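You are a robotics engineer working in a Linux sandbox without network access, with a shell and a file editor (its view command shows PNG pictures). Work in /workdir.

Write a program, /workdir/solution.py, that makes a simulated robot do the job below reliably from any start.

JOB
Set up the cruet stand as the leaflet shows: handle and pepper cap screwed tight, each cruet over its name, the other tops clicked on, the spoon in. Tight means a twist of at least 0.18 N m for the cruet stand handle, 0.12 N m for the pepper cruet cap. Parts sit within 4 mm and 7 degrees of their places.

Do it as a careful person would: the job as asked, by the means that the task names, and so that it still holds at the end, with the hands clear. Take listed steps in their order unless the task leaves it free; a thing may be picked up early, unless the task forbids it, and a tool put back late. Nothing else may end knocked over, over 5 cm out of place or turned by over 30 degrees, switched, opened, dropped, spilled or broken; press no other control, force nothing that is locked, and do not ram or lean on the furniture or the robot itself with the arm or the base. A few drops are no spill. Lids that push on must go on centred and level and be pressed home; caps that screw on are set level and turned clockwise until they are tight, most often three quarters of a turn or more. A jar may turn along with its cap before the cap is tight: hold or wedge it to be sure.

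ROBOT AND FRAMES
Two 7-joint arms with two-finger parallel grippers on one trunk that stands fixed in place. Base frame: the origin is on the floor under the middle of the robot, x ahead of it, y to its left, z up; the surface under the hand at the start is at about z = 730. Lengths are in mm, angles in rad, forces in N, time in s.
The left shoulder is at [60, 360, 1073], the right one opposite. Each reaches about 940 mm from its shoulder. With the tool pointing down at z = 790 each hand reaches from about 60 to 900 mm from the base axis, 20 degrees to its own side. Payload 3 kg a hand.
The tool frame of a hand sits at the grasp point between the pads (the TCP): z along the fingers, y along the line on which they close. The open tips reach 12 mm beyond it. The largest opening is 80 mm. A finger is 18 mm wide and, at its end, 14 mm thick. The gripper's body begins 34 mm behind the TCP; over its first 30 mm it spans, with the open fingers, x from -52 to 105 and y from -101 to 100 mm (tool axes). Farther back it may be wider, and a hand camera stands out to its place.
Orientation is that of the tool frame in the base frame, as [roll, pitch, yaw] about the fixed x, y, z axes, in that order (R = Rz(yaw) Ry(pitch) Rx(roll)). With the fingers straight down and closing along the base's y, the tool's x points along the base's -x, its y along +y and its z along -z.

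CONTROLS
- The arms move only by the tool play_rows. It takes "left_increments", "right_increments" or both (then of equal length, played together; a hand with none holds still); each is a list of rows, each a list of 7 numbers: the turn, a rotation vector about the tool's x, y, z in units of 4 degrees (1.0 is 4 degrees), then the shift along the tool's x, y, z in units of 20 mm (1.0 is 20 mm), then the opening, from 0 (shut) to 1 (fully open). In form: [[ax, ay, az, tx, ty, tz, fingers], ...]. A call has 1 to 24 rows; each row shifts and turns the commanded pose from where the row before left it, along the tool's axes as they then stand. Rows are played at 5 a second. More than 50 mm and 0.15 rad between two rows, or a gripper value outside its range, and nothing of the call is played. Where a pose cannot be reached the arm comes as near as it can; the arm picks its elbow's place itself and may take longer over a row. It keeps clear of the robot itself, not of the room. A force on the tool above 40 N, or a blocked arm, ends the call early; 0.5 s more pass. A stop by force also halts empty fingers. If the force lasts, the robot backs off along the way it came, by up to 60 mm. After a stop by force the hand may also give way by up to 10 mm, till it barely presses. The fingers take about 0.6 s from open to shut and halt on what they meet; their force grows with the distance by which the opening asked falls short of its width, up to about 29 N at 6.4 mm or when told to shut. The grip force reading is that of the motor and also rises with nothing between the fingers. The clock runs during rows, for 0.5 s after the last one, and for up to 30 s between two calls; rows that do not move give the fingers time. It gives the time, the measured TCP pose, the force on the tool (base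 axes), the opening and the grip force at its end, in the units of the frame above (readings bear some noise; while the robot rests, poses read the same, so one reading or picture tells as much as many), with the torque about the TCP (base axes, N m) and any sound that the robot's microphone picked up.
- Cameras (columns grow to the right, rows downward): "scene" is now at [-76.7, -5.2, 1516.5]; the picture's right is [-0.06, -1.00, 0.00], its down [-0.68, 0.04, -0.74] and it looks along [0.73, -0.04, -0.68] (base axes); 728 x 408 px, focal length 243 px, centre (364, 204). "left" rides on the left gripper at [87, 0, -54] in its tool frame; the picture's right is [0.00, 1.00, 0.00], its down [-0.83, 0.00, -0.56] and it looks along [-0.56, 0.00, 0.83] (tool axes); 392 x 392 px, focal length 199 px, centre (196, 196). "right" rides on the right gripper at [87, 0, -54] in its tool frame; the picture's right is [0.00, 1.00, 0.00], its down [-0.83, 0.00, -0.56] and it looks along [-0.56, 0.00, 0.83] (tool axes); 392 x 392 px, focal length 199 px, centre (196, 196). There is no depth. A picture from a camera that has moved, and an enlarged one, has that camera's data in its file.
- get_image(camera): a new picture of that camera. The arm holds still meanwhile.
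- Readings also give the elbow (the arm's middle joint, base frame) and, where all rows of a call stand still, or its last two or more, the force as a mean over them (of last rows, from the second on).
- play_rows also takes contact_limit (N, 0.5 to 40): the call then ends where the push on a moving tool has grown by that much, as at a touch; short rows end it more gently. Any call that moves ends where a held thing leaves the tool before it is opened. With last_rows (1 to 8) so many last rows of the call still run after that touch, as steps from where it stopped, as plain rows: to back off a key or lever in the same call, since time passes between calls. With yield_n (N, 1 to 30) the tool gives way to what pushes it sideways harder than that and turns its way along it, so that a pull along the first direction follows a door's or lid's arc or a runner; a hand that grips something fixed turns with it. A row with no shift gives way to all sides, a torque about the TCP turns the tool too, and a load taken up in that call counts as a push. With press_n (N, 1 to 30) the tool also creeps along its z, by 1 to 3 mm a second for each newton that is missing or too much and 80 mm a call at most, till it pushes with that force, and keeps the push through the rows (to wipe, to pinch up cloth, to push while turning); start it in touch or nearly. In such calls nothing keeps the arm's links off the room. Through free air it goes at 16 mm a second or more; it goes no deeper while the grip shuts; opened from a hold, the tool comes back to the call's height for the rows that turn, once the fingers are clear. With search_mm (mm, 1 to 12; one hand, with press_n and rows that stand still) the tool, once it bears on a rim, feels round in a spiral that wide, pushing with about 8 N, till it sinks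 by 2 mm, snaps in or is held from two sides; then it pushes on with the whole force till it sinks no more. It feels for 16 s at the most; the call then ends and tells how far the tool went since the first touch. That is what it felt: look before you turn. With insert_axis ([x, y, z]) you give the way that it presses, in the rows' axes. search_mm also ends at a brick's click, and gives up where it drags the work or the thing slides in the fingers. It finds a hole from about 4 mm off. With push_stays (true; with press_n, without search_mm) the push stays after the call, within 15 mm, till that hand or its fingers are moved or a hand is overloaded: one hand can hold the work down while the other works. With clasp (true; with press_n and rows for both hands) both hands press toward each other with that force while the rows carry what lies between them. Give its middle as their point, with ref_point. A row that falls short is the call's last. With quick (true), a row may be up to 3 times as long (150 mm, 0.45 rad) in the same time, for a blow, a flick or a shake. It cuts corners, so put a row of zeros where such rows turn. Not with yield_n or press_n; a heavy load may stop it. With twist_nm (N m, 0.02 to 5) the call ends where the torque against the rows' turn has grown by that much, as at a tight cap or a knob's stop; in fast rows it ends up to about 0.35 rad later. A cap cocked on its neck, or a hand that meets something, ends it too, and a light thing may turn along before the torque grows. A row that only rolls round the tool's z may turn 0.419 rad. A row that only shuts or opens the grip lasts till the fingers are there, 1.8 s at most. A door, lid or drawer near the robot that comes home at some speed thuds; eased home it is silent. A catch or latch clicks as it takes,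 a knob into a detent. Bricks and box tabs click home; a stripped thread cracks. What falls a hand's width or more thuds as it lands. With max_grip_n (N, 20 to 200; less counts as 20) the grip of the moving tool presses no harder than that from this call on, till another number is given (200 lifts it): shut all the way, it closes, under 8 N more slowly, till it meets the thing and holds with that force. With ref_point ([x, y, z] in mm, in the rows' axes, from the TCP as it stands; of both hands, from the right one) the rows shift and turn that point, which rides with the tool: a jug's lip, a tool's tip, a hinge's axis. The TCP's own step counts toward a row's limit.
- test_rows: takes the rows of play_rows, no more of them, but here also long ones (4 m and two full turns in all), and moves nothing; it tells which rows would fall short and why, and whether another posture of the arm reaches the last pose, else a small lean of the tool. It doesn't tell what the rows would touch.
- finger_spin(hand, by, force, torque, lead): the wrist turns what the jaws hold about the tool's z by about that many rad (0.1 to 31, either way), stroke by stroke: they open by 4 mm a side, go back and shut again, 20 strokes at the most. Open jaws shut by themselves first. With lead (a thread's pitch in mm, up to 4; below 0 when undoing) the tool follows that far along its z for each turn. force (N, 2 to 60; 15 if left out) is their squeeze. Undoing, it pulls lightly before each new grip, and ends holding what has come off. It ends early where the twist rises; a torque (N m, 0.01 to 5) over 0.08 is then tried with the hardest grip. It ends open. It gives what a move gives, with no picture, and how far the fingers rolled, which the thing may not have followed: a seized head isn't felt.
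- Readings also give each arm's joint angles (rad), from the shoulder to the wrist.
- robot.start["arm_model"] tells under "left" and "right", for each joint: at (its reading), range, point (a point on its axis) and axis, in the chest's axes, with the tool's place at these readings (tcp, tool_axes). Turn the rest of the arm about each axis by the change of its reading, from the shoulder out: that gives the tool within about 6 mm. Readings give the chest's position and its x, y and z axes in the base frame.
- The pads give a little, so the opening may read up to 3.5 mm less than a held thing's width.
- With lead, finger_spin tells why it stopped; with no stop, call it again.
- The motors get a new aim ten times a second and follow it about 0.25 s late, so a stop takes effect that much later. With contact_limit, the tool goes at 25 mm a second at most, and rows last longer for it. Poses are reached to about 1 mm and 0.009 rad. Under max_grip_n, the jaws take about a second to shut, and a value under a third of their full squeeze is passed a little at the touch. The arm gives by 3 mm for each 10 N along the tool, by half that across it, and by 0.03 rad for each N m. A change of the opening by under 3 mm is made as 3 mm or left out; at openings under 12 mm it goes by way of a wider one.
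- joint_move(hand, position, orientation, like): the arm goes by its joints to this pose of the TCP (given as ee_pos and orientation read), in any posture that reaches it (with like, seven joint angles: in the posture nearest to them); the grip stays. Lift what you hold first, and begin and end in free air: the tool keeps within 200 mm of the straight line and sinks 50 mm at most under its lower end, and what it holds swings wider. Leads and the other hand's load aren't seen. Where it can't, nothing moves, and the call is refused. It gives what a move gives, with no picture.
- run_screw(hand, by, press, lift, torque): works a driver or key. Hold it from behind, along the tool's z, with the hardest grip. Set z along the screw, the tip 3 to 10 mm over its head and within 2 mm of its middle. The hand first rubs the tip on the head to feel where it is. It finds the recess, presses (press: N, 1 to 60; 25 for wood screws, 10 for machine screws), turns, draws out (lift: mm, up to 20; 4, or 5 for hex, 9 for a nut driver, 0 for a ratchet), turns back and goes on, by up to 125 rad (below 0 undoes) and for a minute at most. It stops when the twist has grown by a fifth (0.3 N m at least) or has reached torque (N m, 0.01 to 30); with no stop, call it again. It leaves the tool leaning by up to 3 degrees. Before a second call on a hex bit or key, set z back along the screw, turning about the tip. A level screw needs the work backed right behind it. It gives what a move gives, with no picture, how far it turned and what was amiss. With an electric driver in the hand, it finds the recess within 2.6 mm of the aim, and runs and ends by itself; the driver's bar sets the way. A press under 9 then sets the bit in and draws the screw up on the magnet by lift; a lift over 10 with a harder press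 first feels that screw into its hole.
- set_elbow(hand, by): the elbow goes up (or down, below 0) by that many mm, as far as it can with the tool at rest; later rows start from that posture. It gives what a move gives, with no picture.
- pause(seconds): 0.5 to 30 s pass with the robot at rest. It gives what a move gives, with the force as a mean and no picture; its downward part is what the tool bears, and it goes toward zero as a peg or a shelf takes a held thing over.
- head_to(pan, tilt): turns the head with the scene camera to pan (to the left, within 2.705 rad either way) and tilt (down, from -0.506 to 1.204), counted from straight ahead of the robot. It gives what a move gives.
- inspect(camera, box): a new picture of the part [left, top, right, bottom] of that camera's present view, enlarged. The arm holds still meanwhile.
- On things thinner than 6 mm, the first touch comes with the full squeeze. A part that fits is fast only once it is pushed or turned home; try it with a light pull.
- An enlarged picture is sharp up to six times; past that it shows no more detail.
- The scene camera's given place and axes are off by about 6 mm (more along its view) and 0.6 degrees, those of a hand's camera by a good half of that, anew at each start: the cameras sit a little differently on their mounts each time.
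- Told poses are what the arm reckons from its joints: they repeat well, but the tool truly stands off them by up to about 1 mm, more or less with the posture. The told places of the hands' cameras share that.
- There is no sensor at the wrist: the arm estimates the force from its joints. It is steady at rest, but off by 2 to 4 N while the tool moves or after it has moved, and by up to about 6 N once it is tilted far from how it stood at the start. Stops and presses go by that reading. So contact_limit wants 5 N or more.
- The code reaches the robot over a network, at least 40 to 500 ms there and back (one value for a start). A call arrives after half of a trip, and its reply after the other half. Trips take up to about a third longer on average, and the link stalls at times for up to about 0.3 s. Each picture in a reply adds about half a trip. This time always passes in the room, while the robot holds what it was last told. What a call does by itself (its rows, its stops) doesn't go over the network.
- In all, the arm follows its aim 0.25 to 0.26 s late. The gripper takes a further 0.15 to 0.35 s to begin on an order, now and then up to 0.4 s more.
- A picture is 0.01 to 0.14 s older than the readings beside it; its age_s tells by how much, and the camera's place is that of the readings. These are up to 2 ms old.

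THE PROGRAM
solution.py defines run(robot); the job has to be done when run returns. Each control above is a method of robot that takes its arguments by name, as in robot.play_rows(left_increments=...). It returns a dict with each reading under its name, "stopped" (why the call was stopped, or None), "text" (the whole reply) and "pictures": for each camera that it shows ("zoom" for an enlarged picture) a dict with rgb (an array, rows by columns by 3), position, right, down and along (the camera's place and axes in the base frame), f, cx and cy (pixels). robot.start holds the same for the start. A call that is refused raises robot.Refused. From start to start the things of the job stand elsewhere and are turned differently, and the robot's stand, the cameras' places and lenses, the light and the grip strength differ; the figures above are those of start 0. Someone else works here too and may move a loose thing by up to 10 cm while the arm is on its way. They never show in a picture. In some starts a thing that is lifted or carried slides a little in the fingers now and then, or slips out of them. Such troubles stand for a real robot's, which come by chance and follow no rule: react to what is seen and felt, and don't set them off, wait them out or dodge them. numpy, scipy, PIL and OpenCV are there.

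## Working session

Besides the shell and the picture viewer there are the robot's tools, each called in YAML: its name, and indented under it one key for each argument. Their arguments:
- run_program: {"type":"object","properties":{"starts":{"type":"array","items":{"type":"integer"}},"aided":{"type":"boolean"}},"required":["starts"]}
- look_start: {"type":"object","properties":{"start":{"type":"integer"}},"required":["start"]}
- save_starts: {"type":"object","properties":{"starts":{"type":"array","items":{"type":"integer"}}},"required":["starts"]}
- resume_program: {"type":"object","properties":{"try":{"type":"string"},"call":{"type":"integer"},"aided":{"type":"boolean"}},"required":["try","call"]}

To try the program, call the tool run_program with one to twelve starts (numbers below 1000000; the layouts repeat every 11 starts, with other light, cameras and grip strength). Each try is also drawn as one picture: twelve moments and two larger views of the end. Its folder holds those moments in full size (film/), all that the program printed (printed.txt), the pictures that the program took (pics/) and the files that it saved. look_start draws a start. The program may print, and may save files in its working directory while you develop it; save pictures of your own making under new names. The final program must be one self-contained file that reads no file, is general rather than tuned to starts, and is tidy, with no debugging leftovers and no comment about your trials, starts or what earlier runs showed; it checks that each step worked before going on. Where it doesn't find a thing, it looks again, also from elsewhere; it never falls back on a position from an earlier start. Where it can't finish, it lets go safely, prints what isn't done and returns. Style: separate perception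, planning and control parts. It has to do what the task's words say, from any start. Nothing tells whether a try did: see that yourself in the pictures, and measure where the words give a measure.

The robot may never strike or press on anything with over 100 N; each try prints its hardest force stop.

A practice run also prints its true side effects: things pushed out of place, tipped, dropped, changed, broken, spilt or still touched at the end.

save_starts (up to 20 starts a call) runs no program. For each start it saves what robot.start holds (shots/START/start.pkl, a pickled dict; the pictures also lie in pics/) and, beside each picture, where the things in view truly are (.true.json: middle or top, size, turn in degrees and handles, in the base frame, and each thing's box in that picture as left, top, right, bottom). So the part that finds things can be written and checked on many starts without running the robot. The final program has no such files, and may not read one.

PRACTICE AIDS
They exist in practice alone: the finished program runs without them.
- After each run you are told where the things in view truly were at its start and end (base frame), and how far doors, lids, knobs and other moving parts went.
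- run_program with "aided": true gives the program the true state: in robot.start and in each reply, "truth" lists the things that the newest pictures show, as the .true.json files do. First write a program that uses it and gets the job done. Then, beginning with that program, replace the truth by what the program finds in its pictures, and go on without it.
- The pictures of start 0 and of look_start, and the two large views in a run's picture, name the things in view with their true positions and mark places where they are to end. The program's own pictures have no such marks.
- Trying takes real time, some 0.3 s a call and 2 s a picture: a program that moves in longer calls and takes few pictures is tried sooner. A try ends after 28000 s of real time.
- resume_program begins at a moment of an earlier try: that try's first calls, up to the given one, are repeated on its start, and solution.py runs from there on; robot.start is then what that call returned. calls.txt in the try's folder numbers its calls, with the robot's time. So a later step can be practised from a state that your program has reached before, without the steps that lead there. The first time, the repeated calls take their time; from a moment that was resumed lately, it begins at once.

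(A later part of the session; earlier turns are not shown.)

```bash
cd /workdir; cat src/e_control.py src/g_job.py
```

```text
# =============================================================================
# Control
# =============================================================================

class Mishap(Exception):
    """A step did not go as planned."""


class Refusal(Mishap):
    """The robot would not carry out a call."""


class Link:
    """The robot's calls, its latest readings and what it has heard."""

    def __init__(self, robot):
        self.robot, self.readings, self.sounds = robot, dict(robot.start), ""

    def __call__(self, name, **arguments):
        try:
            reply = getattr(self.robot, name)(**arguments)
        except self.robot.Refused as refusal:
            raise Refusal(f"{name} was refused: {refusal}") from refusal
        self.readings.update(reply)
        self.sounds += str(reply.get("heard", ""))
        return reply


class Arm:
    """One arm with its gripper and its camera.  Moves start from the measured pose."""

    def __init__(self, link, hand):
        self.link, self.hand, self.opening = link, hand, 80.0
        self.camera = Camera(link.readings["pictures"][hand], self.tool)

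    def reading(self, name):
        return np.array(self.link.readings[f"{self.hand}_{name}"])

    @property
    def tool(self):
        return pose_of(Rotation.from_euler("xyz", self.reading("orientation")).as_matrix(),
                       self.reading("ee_pos"))

    @property
    def joints(self):
        return self.reading("joint angles")

    @property
    def width(self):
        return float(self.reading("gripper_width"))

    @property
    def empty(self):
        return self.width < 1.5

    def rows(self, poses):
        rows = []
        for a, b in zip([self.tool, *poses], poses):
            move, spin = step_between(a, b)
            rows.append([*(np.degrees(spin) / 4).tolist(), *(move @ a[:3, :3] / 20).tolist(),
                         self.opening / 80])
        return rows

    def play(self, rows, **options):
        """Plays rows till one of the calls is stopped, and gives the last reply."""
        for i in range(0, len(rows), 24):
            reply = self.link("play_rows", **{f"{self.hand}_increments": rows[i:i + 24]}, **options)
            if reply["stopped"]:
                break
        return reply

    def stay(self, count, **options):
        return self.play(self.rows([self.tool] * count), **options)

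    def can_follow(self, way):
        rows = self.rows(subdivide([self.tool, *way], 400, 90))
        reply = self.link("test_rows", **{f"{self.hand}_increments": rows})
        return f"{self.hand} hand would fall short" not in reply

    def try_way(self, way, step=25, angle=7, **options):
        """Goes along a chain of poses by steps of that size, as far as it gets."""
        return self.play(self.rows(subdivide([self.tool, *way], step, angle)), **options)

    def follow(self, way, step=25, angle=7, **options):
        reply = self.try_way(way, step, angle, **options)
        move, spin = step_between(self.tool, way[-1])
        if np.linalg.norm(move) > 10 or np.linalg.norm(spin) > 0.1:
            raise Mishap(f"the {self.hand} hand fell short: {reply['stopped'] or 'out of reach'}")

    def feel(self, pose):
        """Creeps toward a pose till the tool bears on something, and tells whether it does."""
        return bool(self.try_way([pose], 2, contact_limit=6)["stopped"])

    def swing(self, pose, joints=None):
        """Goes to a pose by the joints, and tells whether the robot found a way."""
        angles = Rotation.from_matrix(pose[:3, :3]).as_euler("xyz")
        posture = {} if joints is None else {"like": joints.tolist()}
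        try:
            reply = self.link("joint_move", hand=self.hand, position=pose[:3, 3].tolist(),
                              orientation=angles.tolist(), **posture)
        except Refusal:
            return False
        if reply["stopped"]:
            raise Mishap(f"the {self.hand} arm was stopped: {reply['stopped']}")
        self.rest()
        return True

    def rest(self, seconds=0.5):
        self.link("pause", seconds=seconds)

    def open_to(self, opening):
        if opening != self.opening:
            self.opening = float(min(opening, 80))
            self.stay(3)

    def shut_on(self, width):
        self.open_to(0)
        self.rest()
        self.check_width(width)

    def check_width(self, width):
        if not -4.5 < self.width - width < 2.5:
            raise Mishap(f"the {self.hand} grip is {self.width:.0f} mm wide instead of {width:.0f}")

    def downward(self):
        return (-self.tool[2, :3]).tolist()

    def press(self, force, count=8, **options):
        """Pushes straight down; the next move has to be a retreat."""
        return self.stay(count, press_n=force, insert_axis=self.downward(), **options)

    def click(self):
        """Presses a top home, harder and harder, and tells whether it was heard to snap."""
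        for force in (14, 24, 30, 30):
            if "snap" not in self.link.sounds:
                self.press(force)
        self.press(1)
        return "snap" in self.link.sounds

    def twist(self, angle, step, **options):
        """Turns a downward tool clockwise round its own axis."""
        count = int(abs(angle) / step + 0.99) or 1
        return self.play([[0, 0, angle / count / 4, 0, 0, 0, self.opening / 80]] * count, **options)

    def stroke(self, width, angle):
        """Grips, turns under a light push and opens again; tells whether the twist rose."""
        opening = self.opening
        self.shut_on(width)
        self.press(10, 4)
        reply = self.twist(angle, 7.5, press_n=10, twist_nm=0.3)
        self.open_to(opening)
        self.follow([raised(self.tool, 8)])
        return "torque" in (reply["stopped"] or "")

    def torque(self):
        self.rest(1)
        return self.reading("moment")[2]

    def spin(self, torque):
        """Screws on what the open fingers surround, and tells whether the twist rose."""
        reply = self.link("finger_spin", hand=self.hand, by=9.0, force=25, torque=torque, lead=4.0)
        self.opening = self.width
        return "twist" in (reply["stopped"] or "")

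    def twist_home(self, width, torque, push=0):
        """Turns a seated thread on by small steps toward a torque, and gives the torque reached.

        That is what the reading falls by as the fingers open, which is free of the joints' friction.
        """
        opening, pushing = self.opening, dict(press_n=push, push_stays=True) if push else {}
        self.shut_on(width)
        self.twist(1, 0.25, **pushing)
        slack = self.torque()
        for _ in range(7):
            self.twist(2, 1, **pushing)
            held = self.torque()
            if held - slack > torque:
                break
        if push:
            self.press(1)
        self.open_to(opening)
        return held - self.torque()

    def look(self, point, radius, load=None):
        """An enlarged picture of what lies within a radius of a point."""
        self.rest()
        local = carry(inverse(self.tool @ self.camera.mount @ self.camera.error), point)
        scale, size = self.camera.f / max(local[2], 20), self.camera.size
        half = np.clip(1.1 * scale * radius, size / 12, size / 2)
        middle = np.clip(size / 2 + scale * local[:2], half, size - half)
        reply = self.link("inspect", camera=self.hand, box=np.r_[middle - half, middle + half].tolist())
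        return View(self.camera, reply["pictures"]["zoom"], self.tool, self.width, load)



# =============================================================================
# The job
# =============================================================================

HANDLE_TWIST, CAP_TWIST = 0.18, 0.12    # N m asked for
SURE, SPARE = 0.05, 0.10                # N m on top: what has to be read, and what is aimed at
BOW_GRIP, BOW_WIDTH = 109.0, 7.6        # height of the fingers on the handle, and its thickness
HANDLE_TURN = 1095.0                    # about how far its thread runs
CAP_WIDTH, CRUET_WIDTH = 34.0, 38.0
ATTEMPTS = 4


class Job:
    """The steps in their order; one that fails its check is tried again."""

    def __init__(self, robot):
        self.handler = Handler(robot)
        self.scene, self.planner = self.handler.scene, self.handler.planner
        self.done, self.failures = set(), Counter()

    def steps(self):
        steps = {"find the things": self.look_round, "make room": self.make_room}
        for name in ORDER:
            steps[f"mount the {name}"] = partial(self.mount, name)
            if name == "handle":
                steps.update({"tighten the handle": self.tighten_handle,
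                              "set the cap on": self.set_cap_on, "tighten the cap": self.tighten_cap})
            if name in TOPS:
                steps[f"click the {name} on"] = partial(self.click_on, name)
        return {**steps, "check the stand": self.review}

    def look_round(self):
        self.handler.get_bearings(self.failures["find the things"] % 3)
        self.handler.survey(SEARCH_ORDER)

    def make_room(self):
        """Brings forward what the stand would hem in later."""
        handler, scene = self.handler, self.scene
        for name in list(self.planner.hemmed_in(scene)):
            views = handler.study(name)
            move = self.planner.clearing(name, scene, scene.centre("base"))
            if move:
                handler.pick_up(move, views)
                handler.put_down(move)

    def seat_of(self, name):
        scene, part = self.scene, self.scene.parts[name]
        return [seat_station(part, scene.poses[part.host], scene.centre("base"))]

    def set_on(self, name):
        """Takes a part to its seat, gets it in, lets go and checks that it stays."""
        handler = self.handler
        move = handler.bring(name, partial(self.seat_of, name))
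        if not any(handler.insert(move, radius) for radius in (1.6, 3.0)):
            raise Mishap(f"the {name} would not go on")
        arm = handler.arms[move.hand]
        if name in TOPS and arm.click():
            self.done.add(f"click the {name} on")
        handler.let_go(arm)
        handler.check_seat(arm, name)

    def mount(self, name):
        self.set_on(name)
        self.scene.on_stand.append(name)

    def click_on(self, name):
        """For a top that did not snap while it was held."""
        move = self.planner.pressing(name, self.scene, *self.seat_of(name))
        if not (move and self.handler.press_home(move)):
            raise Mishap(f"the {name} was not heard to snap")

    def over_bow(self):
        """The right hand's pose on the handle's bow, with room in the wrist for a stroke."""
        azimuth = wrap(heading(self.scene.poses["handle"][:3, 0]) - 115, 180) + 115
        return azimuth, placed(pointing(azimuth, 0), self.scene.seat("handle")[:3, 3] + BOW_GRIP * UP)

    def tighten_handle(self):
        """Turns the bow from above, stroke by stroke, and by small steps once it may be seated."""
        handler, scene, arm = self.handler, self.scene, self.handler.arm("right")
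        arm.open_to(62)
        azimuth, tool = self.over_bow()
        handler.travel(arm, raised(tool, 40), *(tool @ turn(UP, np.linspace(0, azimuth + 50, 4))))
        if not scene.track("base", [handler.look(arm, scene.centre("base"), 90)]):
            raise Mishap("the stand is no longer where it was")
        ahead, rose, torque = HANDLE_TURN, False, 0
        while torque < HANDLE_TWIST + SURE:
            if ahead < -HANDLE_TURN:
                raise Mishap("the handle did not get tight")
            azimuth, tool = self.over_bow()
            arm.twist(wrap(heading(-arm.tool[:3, 0]) - 70) + 70 - azimuth, 20)
            arm.follow([tool], 8, contact_limit=8)
            if rose or -60 < ahead < 3:
                torque = arm.twist_home(BOW_WIDTH, HANDLE_TWIST + SPARE, 15)
                print("handle", torque, ahead)
                rose = torque > 0.08
            else:
                rose = arm.stroke(BOW_WIDTH, min(180, azimuth + 50, ahead if ahead > 0 else 180))
            ahead -= max(wrap(azimuth - heading(-arm.tool[:3, 0]) - 90) + 90, 20 * rose)
            scene.poses["handle"] = placed(turn(UP, heading(arm.tool[:3, 0])), scene.seat("handle")[:3, 3])
        scene.poses["handle"] = raised(scene.poses["handle"], -3)
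        arm.follow([raised(arm.tool, 40)], 15)

    def stand_free(self):
        """Gets the pepper cruet to stand where a hand can work on it from above; gives pictures."""
        handler, scene, name = self.handler, self.scene, "pepper cruet"
        for _ in range(3):
            views = handler.study(name)
            if self.planner.open_above(scene.poses[name], scene):
                return views
            handler.put_down(handler.bring(name, partial(self.planner.capping_spots, scene)))
        raise Mishap("the pepper cruet does not stand free")

    def set_cap_on(self):
        self.stand_free()
        self.set_on("pepper cap")
        self.scene.parts["pepper cruet"] = LOOSELY_CAPPED
        del self.scene.poses["pepper cap"]

    def lift_by_cap(self):
        """Gives the cap its first turn with the right hand, and holds the cruet up by it."""
        handler, scene, name = self.handler, self.scene, "pepper cruet"
        arm, views = handler.arms["right"], self.stand_free()
        tool = handler.reach_for(Move(name, "right", CAP_WIDTH, from_above(scene.poses[name])), views)
        arm.stroke(CAP_WIDTH, CAP_STROKE)
        tool = placed(arm.tool, tool[:3, 3] - UP)
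        arm.follow([tool], 4)
        handler.lift(arm, name, CAP_WIDTH, tool)
        meeting = self.planner.meeting(scene.held.grip, scene.obstacles())
        if meeting is None:
            raise Mishap("the hands have no room to meet")
        handler.travel(arm, meeting)
        handler.check_load(arm)

    def screw_cap(self):
        """Screws the cap home while the left hand holds the cruet; the right one takes it back."""
        arm, scene = self.handler.arms["right"], self.scene
        try:
            for _ in range(4):
                arm.open_to(CAP_WIDTH + 2 * PLAY)
                arm.spin(CAP_TWIST + SPARE)
                scene.parts["pepper cruet"] = CAPPED
                torque = arm.twist_home(CAP_WIDTH, CAP_TWIST + SPARE)
                print("cap", torque)
                if torque > CAP_TWIST + SURE:
                    return self.done.add("tighten the cap")
            raise Mishap("the cap did not get tight")
        finally:
            arm.open_to(0)
            arm.rest()
            scene.hold("pepper cruet", "right", CAP_WIDTH, inverse(arm.tool) @ scene.poses["pepper cruet"])

    def tighten_cap(self):
        """Tightens the cap between both hands, since the light cruet would turn along with it."""
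        handler, scene, name = self.handler, self.scene, "pepper cruet"
        left, right = handler.arms["left"], handler.arms["right"]
        self.lift_by_cap()
        grip = side_grip(scene.poses[name])
        away = raised(drawn_back(grip, 200), 50)
        left.open_to(70)
        handler.swing(left, away, grip)
        handler.parked.discard("left")
        try:
            left.follow([drawn_back(grip, 70)])
            left.follow([grip], 5, contact_limit=8)
            left.open_to(0)
            left.rest()
            if left.empty and not right.empty:
                scene.uncap()
                self.done.remove("set the cap on")
            left.check_width(CRUET_WIDTH)
            self.screw_cap()
        finally:
            left.open_to(70)
            left.try_way([drawn_back(left.tool, 70), away])
            handler.park("left")
        handler.check_load(right)
        handler.put_down(self.planner.transfer(name, scene, self.seat_of(name), at_once=False)
                         or self.planner.clearing(name, scene, scene.centre("base")))

    def review(self):
        self.handler.find_stand()
        if len(self.scene.on_stand) <= len(ORDER):
            raise Mishap("a part has left its place")

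    def open_goals(self):
        """The steps that are not done yet, or have come undone."""
        for name in set(ORDER) - set(self.scene.on_stand):
            self.done -= {f"mount the {name}", f"tighten the {name}"}
        return [goal for goal in self.steps() if goal not in self.done]

    def run(self):
        troubled = False
        while goals := self.open_goals():
            if self.failures[goals[0]] >= ATTEMPTS or self.failures.total() >= 4 * ATTEMPTS:
                print("Not done:", "; ".join(goals))
                break
            try:
                if troubled:
                    self.handler.recover()
                else:
                    self.steps()[goals[0]]()
                    self.done.add(goals[0])
                troubled = False
            except Mishap as mishap:
                print(f"While trying to {goals[0]}: {mishap}.")
                troubled = True
                self.failures[goals[0]] += 1
        self.handler.retire()


def run(robot):
    Job(robot).run()
```

```bash
cd /workdir; cat src/f_handling.py; cat tmp/t21.py; cat dev/ov.py; cat dev/tail.py
```

```text
# =============================================================================
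# Handling: looking for things, taking them and putting them in place
# =============================================================================

SEARCH_ORDER = ("frame", "mustard lid", "oil stopper", "vinegar stopper", "oil cruet",
                "vinegar cruet", "handle", "spoon", "mustard cruet", "pepper cap", "pepper cruet")
FIRST_LIFT = 30.0
OVERRUN = 20.0      # how much deeper than expected a hand feels for the touch


class Handler:
    """Joins perception, planning and control into checked actions; a failed check is a Mishap."""

    def __init__(self, robot):
        link = Link(robot)
        self.arms = {hand: Arm(link, hand) for hand in HANDS}
        self.planner, self.scene = Planner(robot.start), Scene()
        self.parked = set()

    # ---- getting about

    def arm(self, hand):
        """The arm of a hand, once the other one is out of its way."""
        self.park(*(other for other in HANDS if other != hand))
        self.parked.discard(hand)
        return self.arms[hand]

    def park(self, *hands):
        for hand in [hand for hand in hands if hand not in self.parked]:
            self.swing(self.arms[hand], placed(pointing(0, 20, 180), (500, HANDS[hand] * 450, 1150)))
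            self.parked.add(hand)

    def ways(self, arm, start, end):
        return self.planner.crossings(arm.hand, start, end, arm.width, self.scene.obstacles(),
                                      self.scene.load(arm.hand))

    def swing(self, arm, pose, then=None):
        """Rises and goes by the joints to a high pose, in a posture that suits the next one."""
        kinematics, high = self.planner.arms[arm.hand], staging(arm.hand, arm.tool)
        above = raised(arm.tool, high[2, 3] - arm.tool[2, 3])
        arm.try_way(next(self.ways(arm, arm.tool, high), [above, high]))
        if arm.tool[2, 3] < high[2, 3] - 60:
            arm.swing(high, kinematics.best(high, arm.joints)[0][0])
        near = arm.joints if then is None else kinematics.best(then)[0][0]
        joints = kinematics.best(pose, near)[0][0]
        if not arm.swing(pose, joints):
            for stop, posture in self.planner.stops(arm.hand, arm.joints, joints, self.scene):
                arm.swing(stop, posture)
            if not (arm.swing(pose, joints) or arm.swing(pose)):
                self.planner.shunned.append((arm.hand, pose if then is None else then))
                raise Mishap(f"the {arm.hand} arm found no way by its joints")

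    def travel(self, arm, goal, *then):
        """Takes a hand over everything to a pose, in a posture that can go on to further poses."""
        kinematics, high = self.planner.arms[arm.hand], staging(arm.hand, goal)
        lowest = min((goal, *then), key=lambda pose: pose[2, 3])
        onward = [*then, goal, *next(self.ways(arm, goal, high), [])]
        for afresh in (False, True):
            if afresh:
                self.swing(arm, high, lowest)
            elif not kinematics.keeps_posture(arm.joints, arm.tool, goal):
                continue
            way = next((way for way in islice(self.ways(arm, arm.tool, goal), 2)
                        if arm.can_follow(way + onward * (not afresh) + list(then) * afresh)), None)
            if way:
                arm.follow(way)
                if afresh or kinematics.room(arm.joints) > 0.12:
                    return
        self.planner.shunned.append((arm.hand, lowest))
        raise Mishap(f"the {arm.hand} arm found no way")

    # ---- looking

    def look(self, arm, point, radius):
        return arm.look(point, radius, self.scene.load(arm.hand))

    def get_bearings(self, attempt):
        """Finds base, board and leaflet from high up, and calibrates both cameras on the base."""
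        scene, views = self.scene, []
        for hand, side in HANDS.items():
            arm, place = self.arms[hand], (640 - 50 * attempt, side * (300 - 30 * attempt), 1150)
            self.swing(arm, placed(pointing(0, 20, 180), place))
            views.append(self.look(arm, np.array([place[0], 0, TABLE_HEIGHT]), 1000))
            arm.follow([placed(pointing(0, 55, 180), place)])
            views.append(self.look(arm, np.array([place[0], 0, TABLE_HEIGHT]), 1000))
        self.parked.clear()
        scene.poses.clear()
        base = find_large("base", views[::2], [], ((450, -350), (1000, 350)),
                          TABLE_HEIGHT + BOARD_THICKNESS)
        if base.support < 0.4:
            raise Mishap("the base was not found")
        for view in views[::2]:
            balance(view.camera, view, fit(Body(BASE, base.pose), [view], [], LEVEL).pose)
        for name, centre, reach in (("board", 0 * X, 160), ("leaflet", 240 * X, 160)):
            found = find_large(name, views, [], square(base.pose[:3, 3] + centre, reach), TABLE_HEIGHT)
            if found.support < LEAST_SUPPORT:
                raise Mishap(f"the {name} was not found")
            scene.poses[name] = found.pose @ turn(UP, 180 * (found.pose[0, 0] < 0))
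        scene.poses["base"] = base.pose
        floor = np.mean([self.calibrate(hand) for hand in HANDS])
        for name, level in (("base", 0), ("board", BOARD_THICKNESS), ("leaflet", BOARD_THICKNESS)):
            scene.poses[name][2, 3] = floor - level
            if level:
                scene.poses[name] = fit(scene.body(name), views, [], LEVEL, (10,) + FAR).pose

    def calibrate(self, hand):
        """Calibrates a hand's camera, and gives the height of the board's top."""
        scene, arm = self.scene, self.arm(hand)
        for _ in range(3):
            middle, views = scene.poses["base"][:3, 3] + PLATE * UP, []
            poses = calibration_poses(arm.camera, HANDS[hand], middle)
            for pose in compress(poses, self.planner.workable(hand, poses, 80, scene.obstacles())):
                self.travel(arm, pose)
                views.append(self.look(arm, middle, 85))
            if len(views) > 4:
                base = fit(scene.body("base"), views[:1], [], LEVEL, (12,) + FAR).pose
                balance(arm.camera, views[0], base)
                base, agreed = calibrate(arm.camera, views, base)
                if agreed:
                    scene.poses["base"] = base
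                    return base[2, 3]
            arm.camera.error, arm.camera.gain = np.eye(4), np.ones(3, np.float32)
            self.find_stand(hand)
        raise Mishap(f"the {hand} camera could not be calibrated")

    def survey(self, names, margin=0):
        """Pictures the whole board and its surroundings, and searches there for parts."""
        scene, views = self.scene, []
        middle = scene.poses["board"][:3, 3] + BOARD_THICKNESS * UP
        for hand, side in HANDS.items():
            arm, attitude = self.arm(hand), pointing(0, 25, 180)
            for x, y in ((-20 - margin, 330), (-70 + margin / 2, 70)):
                eye = middle + (x, side * y, 470)
                self.travel(arm, placed(attitude, eye - (attitude @ arm.camera.mount)[:3, 3]))
                views += [self.look(arm, middle + (x, side * y, 0), 160 + margin)
                          for x, y in product((-110, 150), (110, 380))]
        scene.refit_board(views)
        if not scene.track("base", views):
            scene.find_stand(views)
        region = middle[:2] - (230, 480) - margin, middle[:2] + (260, 480) + margin
        for name in names:
            scene.poses.pop(name, None)
        for name in names:
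            scene.find(name, views, region)

    def overview(self, point, radius, hand=None):
        """Two pictures of a place from above."""
        scene = self.scene
        hands = sorted(HANDS, key=lambda one: 120 * (one in self.parked) - HANDS[one] * point[1])
        for hand in [scene.held.hand] if scene.held else [hand] if hand else hands:
            arm = self.arms[hand]
            for poses in overview_poses(arm.camera, point):
                if self.planner.workable(hand, poses, 80, scene.obstacles()).all():
                    views = []
                    for pose in sorted(poses, key=lambda one: np.linalg.norm(one - arm.tool)):
                        self.travel(self.arm(hand), pose)
                        views.append(self.look(arm, point, radius))
                    return views
        raise Mishap("no hand can look there")

    def find_stand(self, hand=None):
        views = self.overview(self.scene.centre("base"), 200, hand)
        if not self.scene.find_stand(views):
            raise Mishap("the stand was not found")
        self.scene.notice_strays(views)

    def study(self, name):
        """Finds a loose part anew, and its neighbours if they have moved; gives the pictures."""
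        scene = self.scene
        for margin in (0, 0, 40, 80):
            if name not in scene.poses:
                self.survey([name], margin)
            if name in scene.poses:
                centre = scene.centre(name)
                views = self.overview(centre, 150)
                if not scene.find(name, views, square(centre, 140), leaning=True):
                    del scene.poses[name]
                elif np.linalg.norm(scene.centre(name) - centre) < 40:
                    for other in scene.loose():
                        if other != name and not scene.still_there(other, views):
                            scene.find(other, views, square(scene.centre(other), 130))
                    return views
        raise Mishap(f"the {name} was not found")

    # ---- taking and leaving

    def reach_for(self, move, views):
        """Brings the open fingers round a part, with two more looks at it on the way."""
        scene, arm, name = self.scene, self.arm(move.hand), move.name
        part, planned, ready = scene.parts[name], scene.poses[name], drawn_back(move.source, RUN_UP)
        arm.open_to(move.width + 2 * PLAY)
        self.travel(arm, raised(ready, 85), ready, move.source, raised(move.source, 90))
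        for pose in (raised(ready, 85), ready):
            arm.follow([pose])
            views = views + [self.look(arm, scene.centre(name), part.shape.radius + 20)]
            if not scene.refit(name, views):
                raise Mishap(f"the {name} is no longer where it was")
        tool = carried_along(part, move.source, planned, scene.poses[name])
        if hand_gaps(tool[None], arm.opening, scene.obstacles(name))[0] < 1:
            raise Mishap(f"the {name} lies otherwise than it seemed")
        arm.follow([drawn_back(tool, RUN_UP - 10), drawn_back(tool, 8)], 5, contact_limit=8)
        arm.follow([tool], 4, contact_limit=8)
        return tool

    def lift(self, arm, name, width, tool):
        """Shuts the fingers on a part and lifts it a little; sets it back if it slips."""
        scene = self.scene
        arm.shut_on(width)
        scene.hold(name, arm.hand, width, inverse(tool) @ scene.poses[name])
        try:
            arm.follow([raised(tool, FIRST_LIFT)], 8)
            self.check_load(arm)
        except Mishap:
            if not arm.empty:
                arm.feel(tool)
            arm.open_to(max(width, arm.width) + 2 * PLAY)
            scene.drop(tool)
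            raise

    def pick_up(self, move, views):
        self.lift(self.arms[move.hand], move.name, move.width, self.reach_for(move, views))

    def check_load(self, arm):
        """Makes sure that the part is still in the hand, and finds how it sits there."""
        held = self.scene.held
        arm.check_width(held.width)
        shape = self.scene.parts[held.name].shape
        self.scene.refit_held(self.look(arm, carry(arm.tool @ held.grip, shape.centre), shape.radius + 25))

    def let_go(self, arm):
        """Opens the fingers and draws the hand back along them."""
        held, tool = self.scene.held, arm.tool
        self.scene.poses[held.name], self.scene.held = tool @ held.grip, None
        arm.open_to(held.width + 2 * PLAY)
        arm.follow([drawn_back(tool, RUN_UP)], 10)

    def put_down(self, move):
        if not move:
            raise Mishap(f"no spot was found for the {self.scene.held.name}")
        arm, tool = self.arms[move.hand], move.target
        self.travel(arm, raised(tool, 40), tool, drawn_back(tool, RUN_UP))
        self.check_load(arm)
        tool = carried_along(self.scene.parts[move.name], tool, tool @ self.scene.held.grip,
                             move.station.pose)
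        arm.try_way([raised(tool, 12)], 5, contact_limit=8)
        arm.feel(raised(tool, -DROPS[1] - OVERRUN))
        if arm.tool[2, 3] > tool[2, 3] + 3:
            arm.feel(raised(tool, -DROPS[1] - OVERRUN))
        self.let_go(arm)

    def aim(self, arm, views, tool):
        """Looks at the stand and the held part, and gives the tool's pose for the part's seat."""
        scene, name = self.scene, self.scene.held.name
        host = scene.parts[name].host
        arm.check_width(scene.held.width)
        views.append(self.look(arm, scene.seat(name)[:3, 3], 75 if host in scene.on_stand else 55))
        scene.refit_held(views[-1])
        if not scene.track_host(host, views):
            raise Mishap(f"the {host} is no longer where it was")
        return carried_along(scene.parts[name], tool, tool @ scene.held.grip, scene.seat(name))

    def sink(self, arm, tool):
        """Lowers the held part by feel toward the tool's pose, and tells whether it went in."""
        name = self.scene.held.name
        depth = self.scene.parts[name].depth
        for _ in range(3):
            if not arm.feel(raised(tool, -OVERRUN)):
                raise Mishap(f"there is nothing under the {name}")
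            short = arm.tool[2, 3] - tool[2, 3]
            print(name, "short", round(short, 1))
            if short < max(depth / 3, 7.5):
                return True
            if short > depth - 6:
                break
        return False

    def insert(self, move, radius):
        """Aims the held part at its seat and tries it there, then at a radius round it."""
        arm, tool, lift, views = self.arms[move.hand], move.target, move.station.lift, []
        entry, hover, above = (shift(offset) for offset in lift[1:4])
        self.travel(arm, above @ tool, hover @ tool, entry @ tool, tool, drawn_back(tool, RUN_UP))
        for offset in (hover, entry):
            tool = self.aim(arm, views, tool)
            arm.follow([offset @ tool], 10)
        tool = self.aim(arm, views, tool)
        arm.link.sounds = ""
        for aside in [0 * X, *turn(UP, range(0, 360, 60))[:, :3, 0] * radius]:
            arm.follow([entry @ shift(aside) @ tool], 3)
            if self.sink(arm, shift(aside) @ tool):
                return True
            arm.follow([entry @ shift(aside) @ tool], 5)
        return False

    def press_home(self, move):
        """Pushes on a seated top with the shut fingers, and tells whether it was heard to snap."""
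        scene, arm, tool = self.scene, self.arm(move.hand), move.target
        entry, hover, above = (shift(offset) for offset in move.station.lift[1:4])
        arm.open_to(0)
        self.travel(arm, above @ tool, hover @ tool, entry @ tool, tool)
        views = [self.look(arm, scene.centre(move.name), 75)]
        arm.follow([hover @ tool], 10)
        views.append(self.look(arm, scene.centre(move.name), 75))
        if not scene.track_host(move.name, views):
            raise Mishap("the stand is no longer where it was")
        tool = shift((scene.poses[move.name] - move.station.pose)[:3, 3]) @ tool
        arm.follow([entry @ tool], 5, contact_limit=8)
        arm.link.sounds = ""
        snapped = arm.feel(raised(tool, -8)) and arm.click()
        arm.follow([entry @ tool, hover @ tool, above @ tool], 8)
        return snapped

    def check_seat(self, arm, name):
        """Looks at a part that has just been left on its seat, and again from above if in doubt."""
        scene, host = self.scene, self.scene.parts[name].host
        views = [self.look(arm, scene.centre(name), 70)]
        arm.follow([raised(arm.tool, 85)])
        views.append(self.look(arm, scene.centre(name), 70))
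        if not (scene.track_host(host, views) and scene.is_seated(name, views, 3)):
            views = self.overview(scene.centre(name), 120)
            if not (scene.track_host(host, views) and scene.is_seated(name, views, 6)):
                raise Mishap(f"the {name} does not sit in its place")

    def bring(self, name, stations):
        """Takes a part, by way of other spots if need be, and gives the move to one of the stations."""
        for _ in range(8):
            views = self.study(name)
            wanted = stations()
            move = wanted and self.planner.next_move(name, self.scene, wanted)
            if not move:
                raise Mishap(f"no way was found to handle the {name}")
            self.pick_up(move, views)
            move = self.planner.transfer(move.name, self.scene, [move.station]) or move
            if any(move.station is station for station in wanted):
                return move
            self.put_down(move)
        raise Mishap(f"the {name} did not get there")

    def recover(self):
        """After a mishap: frees the hands, finds the stand again and lays down what is held."""
        scene = self.scene
        if "board" not in scene.poses or "base" not in scene.poses:
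            return
        for hand in [hand for hand in HANDS if hand not in self.parked]:
            arm = self.arms[hand]
            arm.rest()
            if scene.load(hand) and arm.empty:
                scene.drop(arm.tool)
            if scene.load(hand):
                scene.held = scene.held._replace(width=arm.width + 1)
            else:
                arm.open_to(max(arm.opening, arm.width + 2 * PLAY * (not arm.opening)))
            arm.try_way(self.planner.escape(hand, arm.tool, arm.width, scene.obstacles(),
                                            scene.load(hand), scene.centre("base")), 5, contact_limit=10)
        self.find_stand()
        self.lay_aside()

    def lay_aside(self):
        scene = self.scene
        if scene.held:
            self.check_load(self.arms[scene.held.hand])
            self.put_down(self.planner.clearing(scene.held.name, scene, scene.centre("base")))

    def lower_anywhere(self, arm):
        """Lowers the held part, just as it hangs, onto the nearest free part of the board."""
        scene, part = self.scene, self.scene.parts[self.scene.held.name]
        centre = carry(arm.tool @ scene.held.grip, part.shape.centre)
        spots = self.planner.spots(part, scene.poses["board"], scene.obstacles(),
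                                   lambda places: -np.linalg.norm(places - centre, axis=1) / 3)
        for spot in islice(spots, 1):
            tool = shift(carry(spot.pose, part.shape.centre) - centre) @ arm.tool
            arm.try_way(next(self.ways(arm, arm.tool, raised(tool, 60)), [arm.tool]), contact_limit=10)
        arm.feel(placed(arm.tool, arm.tool[:3, 3] * (1, 1, 0) + TABLE_HEIGHT * UP))
        self.let_go(arm)

    def retire(self):
        """Sets down whatever is still held, and takes both hands out of the way."""
        with suppress(Mishap):
            self.lay_aside()
        for hand, arm in self.arms.items():
            with suppress(Mishap):
                if self.scene.load(hand):
                    self.lower_anywhere(arm)
            with suppress(Mishap):
                self.park(hand)
import sys; sys.argv=['x']; exec(open('dev/ov.py').read())
Lg=logged('116'); ims=[]; n='oil stopper'; ks=(860,867)
s=scene_of(Lg[ks[0]]); V=[view_of(Lg[k]) for k in ks]; part=s.parts[n]; t=Lg[ks[0]]['truth'][tname(n)]
B=s.things(n); board=s.poses['board']; print(board[:3,3],V[0].camera.error)
R=turn(UP,-62)@turn(X,82); p=placed(R,t['centre']-carry(R,part.shape.centre)); print(p[:3,2])
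for vs in (V[:1],V[1:],V):
    f=fit(Body(part.shape,p),vs,B,LEVEL); print(carry(f.pose,part.shape.centre)-t['centre'],f.pose[:3,2],'%.2f %.0f'%(f.support,f.seen))
for v in V: ims+=[overlay(g,v,[Body(part.shape,p)]+s.fixed(HOLDERS),s.centre(n),60), cv2.resize(v.colour_map(B)[...,[YELLOW,CLEAR,BAIZE]],(392,392))]
sheet(ims,4)
# ov.py RUN n[,n..] [radius name] : overlays of logged looks with the poses known at the next look
import sys; sys.path.insert(0,'dev'); from lib import *
g=load(); globals().update(g)
from PIL import Image
def logged(run):
    d=sorted(glob.glob(f'/workdir/runs/{run}*')+glob.glob(f'/workdir/runs/*start{run}'))[-1]; V=pickle.load(open(d+'/views.pkl','rb')); fs=sorted(glob.glob(d+'/pics/*zoom.png'),key=lambda f:int(os.path.basename(f).split('_')[0]))[-len(V):]
    return {v['n']:{**v,'file':f} for v,f in zip(V,fs)}
def scene_of(v):
    s=Scene(); s.poses=dict(v['poses']); s.held=v['held'] and (Held(*v['held']) if len(v['held'])==5 else Held(*v['held'][:2],v['held'][3],v['held'][2],v['held'][2])); s.on_stand=list(v['on'])
    if v['capped']: s.parts['pepper cruet']=[0,CAPPED,LOOSELY_CAPPED][v['capped']]
    return s
def view_of(v):
    c=Camera.__new__(Camera); c.error,c.gain,c.mount=v['error'],v['gain'],v['mount']; s=scene_of(v)
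    return View(c,{**v['pic'],'rgb':np.array(Image.open(v['file']).convert('RGB'))},v['tool'],v['width'],s.load(v['hand']))
if __name__=='sol' and sys.argv[0].endswith('ov.py'):
    Lg=logged(sys.argv[1]); ims=[]; ks=sorted(Lg)
    for n in map(int,sys.argv[2].split(',')):
        v=Lg[n]; w=view_of(v); s=scene_of(v); nx=scene_of(Lg[ks[min(ks.index(n)+1,len(ks)-1)]])
        if (nx.held and nx.held.name)==(s.held and s.held.name) and nx.parts==s.parts: s=nx
        B=[s.body(k) for k in s.poses if k not in ('board','leaflet',s.held and s.held.name)]
        if s.held: B.append(Body(s.parts[s.held.name].shape,w.tool@s.held.grip)); w.riders=w.riders[:3]
        ims.append(label(overlay(g,w,B,size=int(os.environ.get('S',392)),others=B),str(n)))
    sheet(ims,int(os.environ.get('C',min(len(ims),3))))


# ---- development only
import pickle, time, base64, traceback, zlib
RESUME = None
_L = open("log.txt", "a"); _S = {"n": 0, "truth": {}, "views": [], "t0": time.time()}
TRUE={'base':'cruet stand base','frame':'cruet ring frame','handle':'cruet stand handle','pepper cap':'pepper cruet cap','mustard lid':'mustard cruet lid','spoon':'mustard spoon','board':'green baize board','leaflet':'cruet stand leaflet'}
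np.set_printoptions(suppress=True, linewidth=200, precision=1)
def note(*a): print(*a, file=_L, flush=True)
def desc(T):
    z=T[:3,2]; lean=angle_between(z,-UP); az=heading(z) if lean>3 else heading(-T[:3,0]); return '%s az%.0f l%.0f r%d'%(T[:3,3],az,lean,180*(T[2,0]>0.06))
_STD=("stopped","text","clock","pictures","truth","chest position","chest axes","head pan, tilt","arm_model")
_call = Link.__call__
def _logged(self, name, **k):
    _S["n"] += 1
    try: r = _call(self, name, **k)
    except Refusal as e: note("   ", _S["n"], "REFUSED", e, np.array(k["position"]) if name == "joint_move" else "", np.array(k.get("like", []))); _S["n"] -= 1; raise
    for t in r.get("truth", []): _S["truth"][t["name"]] = (t, _S["n"])
    extra = {a: b for a, b in r.items() if a not in _STD and not a.startswith(("left_", "right_")) and "joints allow" not in a and "stops so far" not in a and "stopped in" not in a}
    h = k.get("hand") or k.get("camera") or next((a[:-11] for a in k if a.endswith("_increments")), None)
    if name in ("play_rows", "joint_move", "finger_spin"):
        R = self.readings; T = pose_of(Rotation.from_euler("xyz", R[h + "_orientation"]).as_matrix(), R[h + "_ee_pos"])
        o = {a: b for a, b in k.items() if a in ("press_n", "contact_limit", "twist_nm", "search_mm")}
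        note("   ", _S["n"], name[:5], h[0], len(k.get(h + "_increments", [])), o or "", desc(T), "F", np.array(R[h + "_ft_force"]), "Mz", R[h + "_moment"][2], "w", R[h + "_gripper_width"], "q", np.array(R[h + "_joint angles"])[3:], (r["stopped"] or "").replace("the force on the tool changed by as much as was asked", "touch").replace("stopped in ", "").split("; the commanded")[0][:200], extra or "")
    elif extra and name != "inspect" and (name != "test_rows" or any("short" in a for a in extra)): note("   ", _S["n"], name, str(extra)[:260])
    return r
Link.__call__ = _logged
_look = Arm.look
def _looked(self, point, radius, load=None):
    v = _look(self, point, radius, load); v.n = _S["n"]; sc = _S["job"].scene
    pic = {a: b for a, b in self.link.readings["pictures"]["zoom"].items() if a != "rgb"}
    _S["views"].append(dict(n=v.n, hand=self.hand, pic=pic, tool=v.tool, width=self.width, error=self.camera.error, gain=self.camera.gain, mount=self.camera.mount, poses=dict(sc.poses), held=sc.held and tuple(sc.held), on=list(sc.on_stand), capped=(sc.parts["pepper cruet"] is CAPPED) + 2 * (sc.parts["pepper cruet"] is LOOSELY_CAPPED), truth={a: b[0] for a, b in _S["truth"].items() if b[1] == v.n}))
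    pickle.dump(_S["views"], open("views.pkl", "wb")); note("    look", v.n, "pic", len(_S["views"]))
    return v
Arm.look = _looked
def err(sc, name):
    t = _S["truth"].get(TRUE.get(name, name))
    if name not in sc.poses: return "-"
    P = sc.poses[name]; c = carry(P, PARTS[name].shape.centre); tilt = angle_between(P[:3, 2], UP)
    if not t: return "%s t%.0f" % (c, tilt)
    return "err %s t%.0f/%.0f y%.0f/%.0f@%d" % (c - t[0]["centre"], tilt, t[0]["tilt"], heading(P[:3, 0]), t[0]["yaw"], _S["n"] - t[1])
_fit = fit
def fit(*a, **k):
    _S["fit2"] = _S.get("fit"); _S["fit"] = _fit(*a, **k); return _S["fit"]
def _wrap(cls, m, after=None):
    f = getattr(cls, m)
    def g(self, *a, **k):
        if not after: note(m, *[x if isinstance(x, str) else "%s %s %s -> %s" % (x.name, x.hand, desc(x.source), x.target is not None and desc(x.target)) for x in a if isinstance(x, (str, Move))], "[%.0fs]" % (time.time() - _S["t0"]))
        r = f(self, *a, **k)
        if after and (t := after(self, r, *a)): note("  ", m, t)
        return r
    setattr(cls, m, g)
_wrap(Scene, "notice_strays", lambda s, r, *a: str(s.on_stand))
for m in ("study", "check_seat", "reach_for", "recover", "put_down", "insert", "press_home", "let_go", "survey", "calibrate", "find_stand"): _wrap(Handler, m)
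_wrap(Scene, "find", lambda s, r, n, *a: "%s %s s%.2f %s" % (n, r, s.supports.get(n, 0), err(s, n)))
_wrap(Scene, "refit", lambda s, r, n, *a: "%s %s s%.2f %s" % (n, r, _S["fit"].support, err(s, n)))
_wrap(Scene, "is_seated", lambda s, r, n, *a: "%s %s s%.2f seen %.0f off %s %.1f %s" % (n, r, _S["fit"].support, _S["fit"].seen, _S["fit"].pose[:3, 3] - s.seat(n)[:3, 3], apart(s.parts[n].shape, _S["fit"].pose, s.seat(n)), err(s, n)))
_wrap(Scene, "track", lambda s, r, n, v, *a: "%s %s %d views s%.2f/%.2f seen %.0f/%.0f %s" % (n, r, len(v), _S["fit2"].support, _S["fit"].support, _S["fit2"].seen, _S["fit"].seen, err(s, n)))
_wrap(Scene, "track_host", lambda s, r, n, *a: "%s %s" % (r, err(s, n)) if n in s.on_stand[1:] else "")
_wrap(Scene, "find_stand", lambda s, r, *a: "%s %s" % (r, err(s, "base")))
_wrap(Scene, "refit_held", lambda s, r, *a: "%s%s s%.2f seen %.0f %s in tool %s lean %.1f" % (s.held.name, " SLID" * (s.held.taken is s.held.grip), r.support, r.seen, err(s, s.held.name), s.held.grip[:3, 3], np.degrees(np.arctan2(s.held.grip[0, 2], -s.held.grip[2, 2]))))
_steps = Job.steps
def _marked(self):
    def mark(goal, step):
        def go(*a):
            h = self.handler; sc = self.scene
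            state = dict(n=_S["n"], start=_S["start"], job={a: b for a, b in vars(self).items() if a not in ("handler", "scene", "planner")}, parked=h.parked,
                         scene={a: b for a, b in vars(sc).items() if a not in ("parts", "held")}, held=sc.held and tuple(sc.held), capped=(sc.parts["pepper cruet"] is CAPPED) + 2 * (sc.parts["pepper cruet"] is LOOSELY_CAPPED),
                         arms={a: (b.opening, vars(b.camera)) for a, b in h.arms.items()})
            pickle.dump(state, open("state%d.pkl" % _S["n"], "wb")); note("=====", goal, a, "call", _S["n"], "[%.0fs]" % (time.time() - _S["t0"]))
            try: return step(*a)
            except Mishap as e: note("!!!!! MISHAP", e); raise
        return goal, go
    return dict(mark(*s) for s in _steps(self).items())
Job.steps = _marked
OFFSET = None
if OFFSET:
    _aim = Handler.aim
    Handler.aim = lambda self, arm, views, tool: shift(OFFSET) @ _aim(self, arm, views, tool)
def run(robot):
    if RESUME:
        st = pickle.loads(zlib.decompress(base64.b64decode(RESUME))); robot.start.update(st["start"]); _S["n"] = st["n"]
    _S["start"] = {"arm_model": robot.start["arm_model"], "chest position": robot.start["chest position"], "pictures": {h: {**robot.start["pictures"][h], "rgb": [0] * 392} for h in HANDS}}
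    job = _S["job"] = Job(robot)
    if RESUME:
        vars(job).update(st["job"]); job.done = set(job.done) if isinstance(job.done, set) else set(list(_steps(job))[:len(job.done)]); vars(job.scene).update(st["scene"]); job.scene.held = st["held"] and Held(*st["held"]); job.handler.parked = st["parked"]
        if st["capped"]: job.scene.parts["pepper cruet"] = [0, CAPPED, LOOSELY_CAPPED][st["capped"]]
        for a, (o, c) in st["arms"].items(): job.handler.arms[a].opening = o; vars(job.handler.arms[a].camera).update(c)
    try: job.run()
    except SystemExit: pass
    note("END [%.0fs]" % (time.time() - _S["t0"]))
```

```bash
cd /workdir; export OMP_NUM_THREADS=1 OPENBLAS_NUM_THREADS=1; cat dev/lib.py; python tmp/t21.py; ls tmp dev
```

```text
import pickle,glob,sys,time,os
def load(*names):
    g={'__name__':'sol'}
    src=''.join(open(f).read() for f in sorted(glob.glob('/workdir/src/[a-y]_*.py')) if not names or os.path.basename(f)[0] in names)
    open('/workdir/tmp/joined.py','w').write(src)
    exec(compile(src,'/workdir/tmp/joined.py','exec'),g); return g
import numpy as np, cv2
np.set_printoptions(suppress=True,linewidth=200,precision=2)
TRUE={'base':'cruet stand base','frame':'cruet ring frame','handle':'cruet stand handle','pepper cap':'pepper cruet cap','mustard lid':'mustard cruet lid','spoon':'mustard spoon','board':'green baize board','leaflet':'cruet stand leaflet'}
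def tname(n): return TRUE.get(n,n)
def overlay(g,view,bodies,about=None,rad=None,size=392,others=()):
    im=np.clip(view.rgb*view.camera.gain,0,255).astype(np.uint8)[...,::-1]
    if about is None: c=view.size/2; h=view.size[0]/2
    else:
        c,sc=view.project(about); h=rad*sc
    k=size/(2*h); M=np.array([[k,0,-(c[0]-h-0.5)*k-0.5],[0,k,-(c[1]-h-0.5)*k-0.5]])
    im=cv2.warpAffine(im,M,(size,size),flags=cv2.INTER_CUBIC)
    for b in bodies:
        L=view.visible_outline(b,[o for o in others if o is not b])
        uv=(view.project(g['carry'](b.pose,L.point))[0]-(c-h))*k
        for (u,v),col in zip(uv,L.inside):
            if 0<=u<size and 0<=v<size: im[max(int(v-.5),0):int(v+1.5),max(int(u-.5),0):int(u+1.5)]=(255,255,0) if col==8 else (255,0,255)
    return im
def sheet(ims,cols,path='/workdir/tmp/a.png'):
    ims=list(ims)
    while len(ims)%cols: ims.append(ims[0]*0)
    cv2.imwrite(path,np.vstack([np.hstack(ims[i:i+cols]) for i in range(0,len(ims),cols)]))
def label(im,t):
    im=np.ascontiguousarray(im); cv2.putText(im,t,(3,12),0,0.42,(0,0,0),3); cv2.putText(im,t,(3,12),0,0.42,(0,255,255),1); return im
PAL=np.array([(0,255,255),(0,0,255),(90,90,90),(255,255,255),(255,0,0),(0,0,0),(30,90,150),(0,90,0),(0,0,0)],float)
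def classes(g,view):
    return (g['colour_shares'](view.rgb*view.camera.gain)@PAL).clip(0,255).astype(np.uint8)
def views_of(g,s):
    d=pickle.load(open(f'/workdir/data/{s}.pkl','rb')); cams={}; V=[]
    for v in d['views']:
        cam=cams.setdefault(v['hand'],g['Camera'](v['pic'],v['tool']))
        w=g['View'](cam,v['pic'],v['tool'],v['opening']); w.tag=v['tag']; w.hand=v['hand']; V.append(w)
    return d['truth'],cams,V
def true_pose(g,T,n,guess=None):
    t=T[tname(n)]; sh=g['PARTS'][n].shape
    if t['tilt']<3: R=g['turn'](g['UP'],t['yaw'])
    else: R=g['placed'](guess,(0,0,0))
    P=g['placed'](R,np.array(t['centre'],float)-g['carry'](R,sh.centre))
    if t['tilt']<3: P[2,3]=741.7
    return P
[745.12  40.31 730.16] [[ 1.    0.    0.   -1.59]
 [-0.    1.    0.   -1.57]
 [-0.   -0.    1.    1.42]
 [ 0.    0.    0.    1.  ]]
[-0.87 -0.46  0.14]
[1.06 0.61 0.  ] [-0.87 -0.47  0.14] 0.40 138
[ 1.36 -0.79  0.  ] [-0.87 -0.47  0.14] 0.37 148
[ 1.19 -0.11  0.  ] [-0.87 -0.47  0.14] 0.38 286
dev:
base0.py
build.py
ed.py
exp0.py
kin0.py
kin_old.py
l.sh
lg.sh
lib.py
meas.py
ov.py
tail.py

tmp:
a.png
b.png
cal.py
cal0.npy
cals.pkl
col.py
e.py
joined.py
k.py
m.py
map.py
o1
o1.txt
o2
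o2.txt
p0.py
p1.py
p2.py
p3.py
p4.py
p5.py
prof
run.py
t1.py
t10.py
t11.py
t12.py
t13.py
t14.py
t15.py
t16.py
t17.py
t18.py
t19.py
t2.py
t20.py
t21.py
t3.py
t4.py
t5.py
t6.py
t7.py
t8.py
t9.py
w0.pkl
w1.pkl
w10.pkl
w2.pkl
w3.pkl
w4.pkl
w5.pkl
w6.pkl
w7.pkl
w8.pkl
w9.pkl
```

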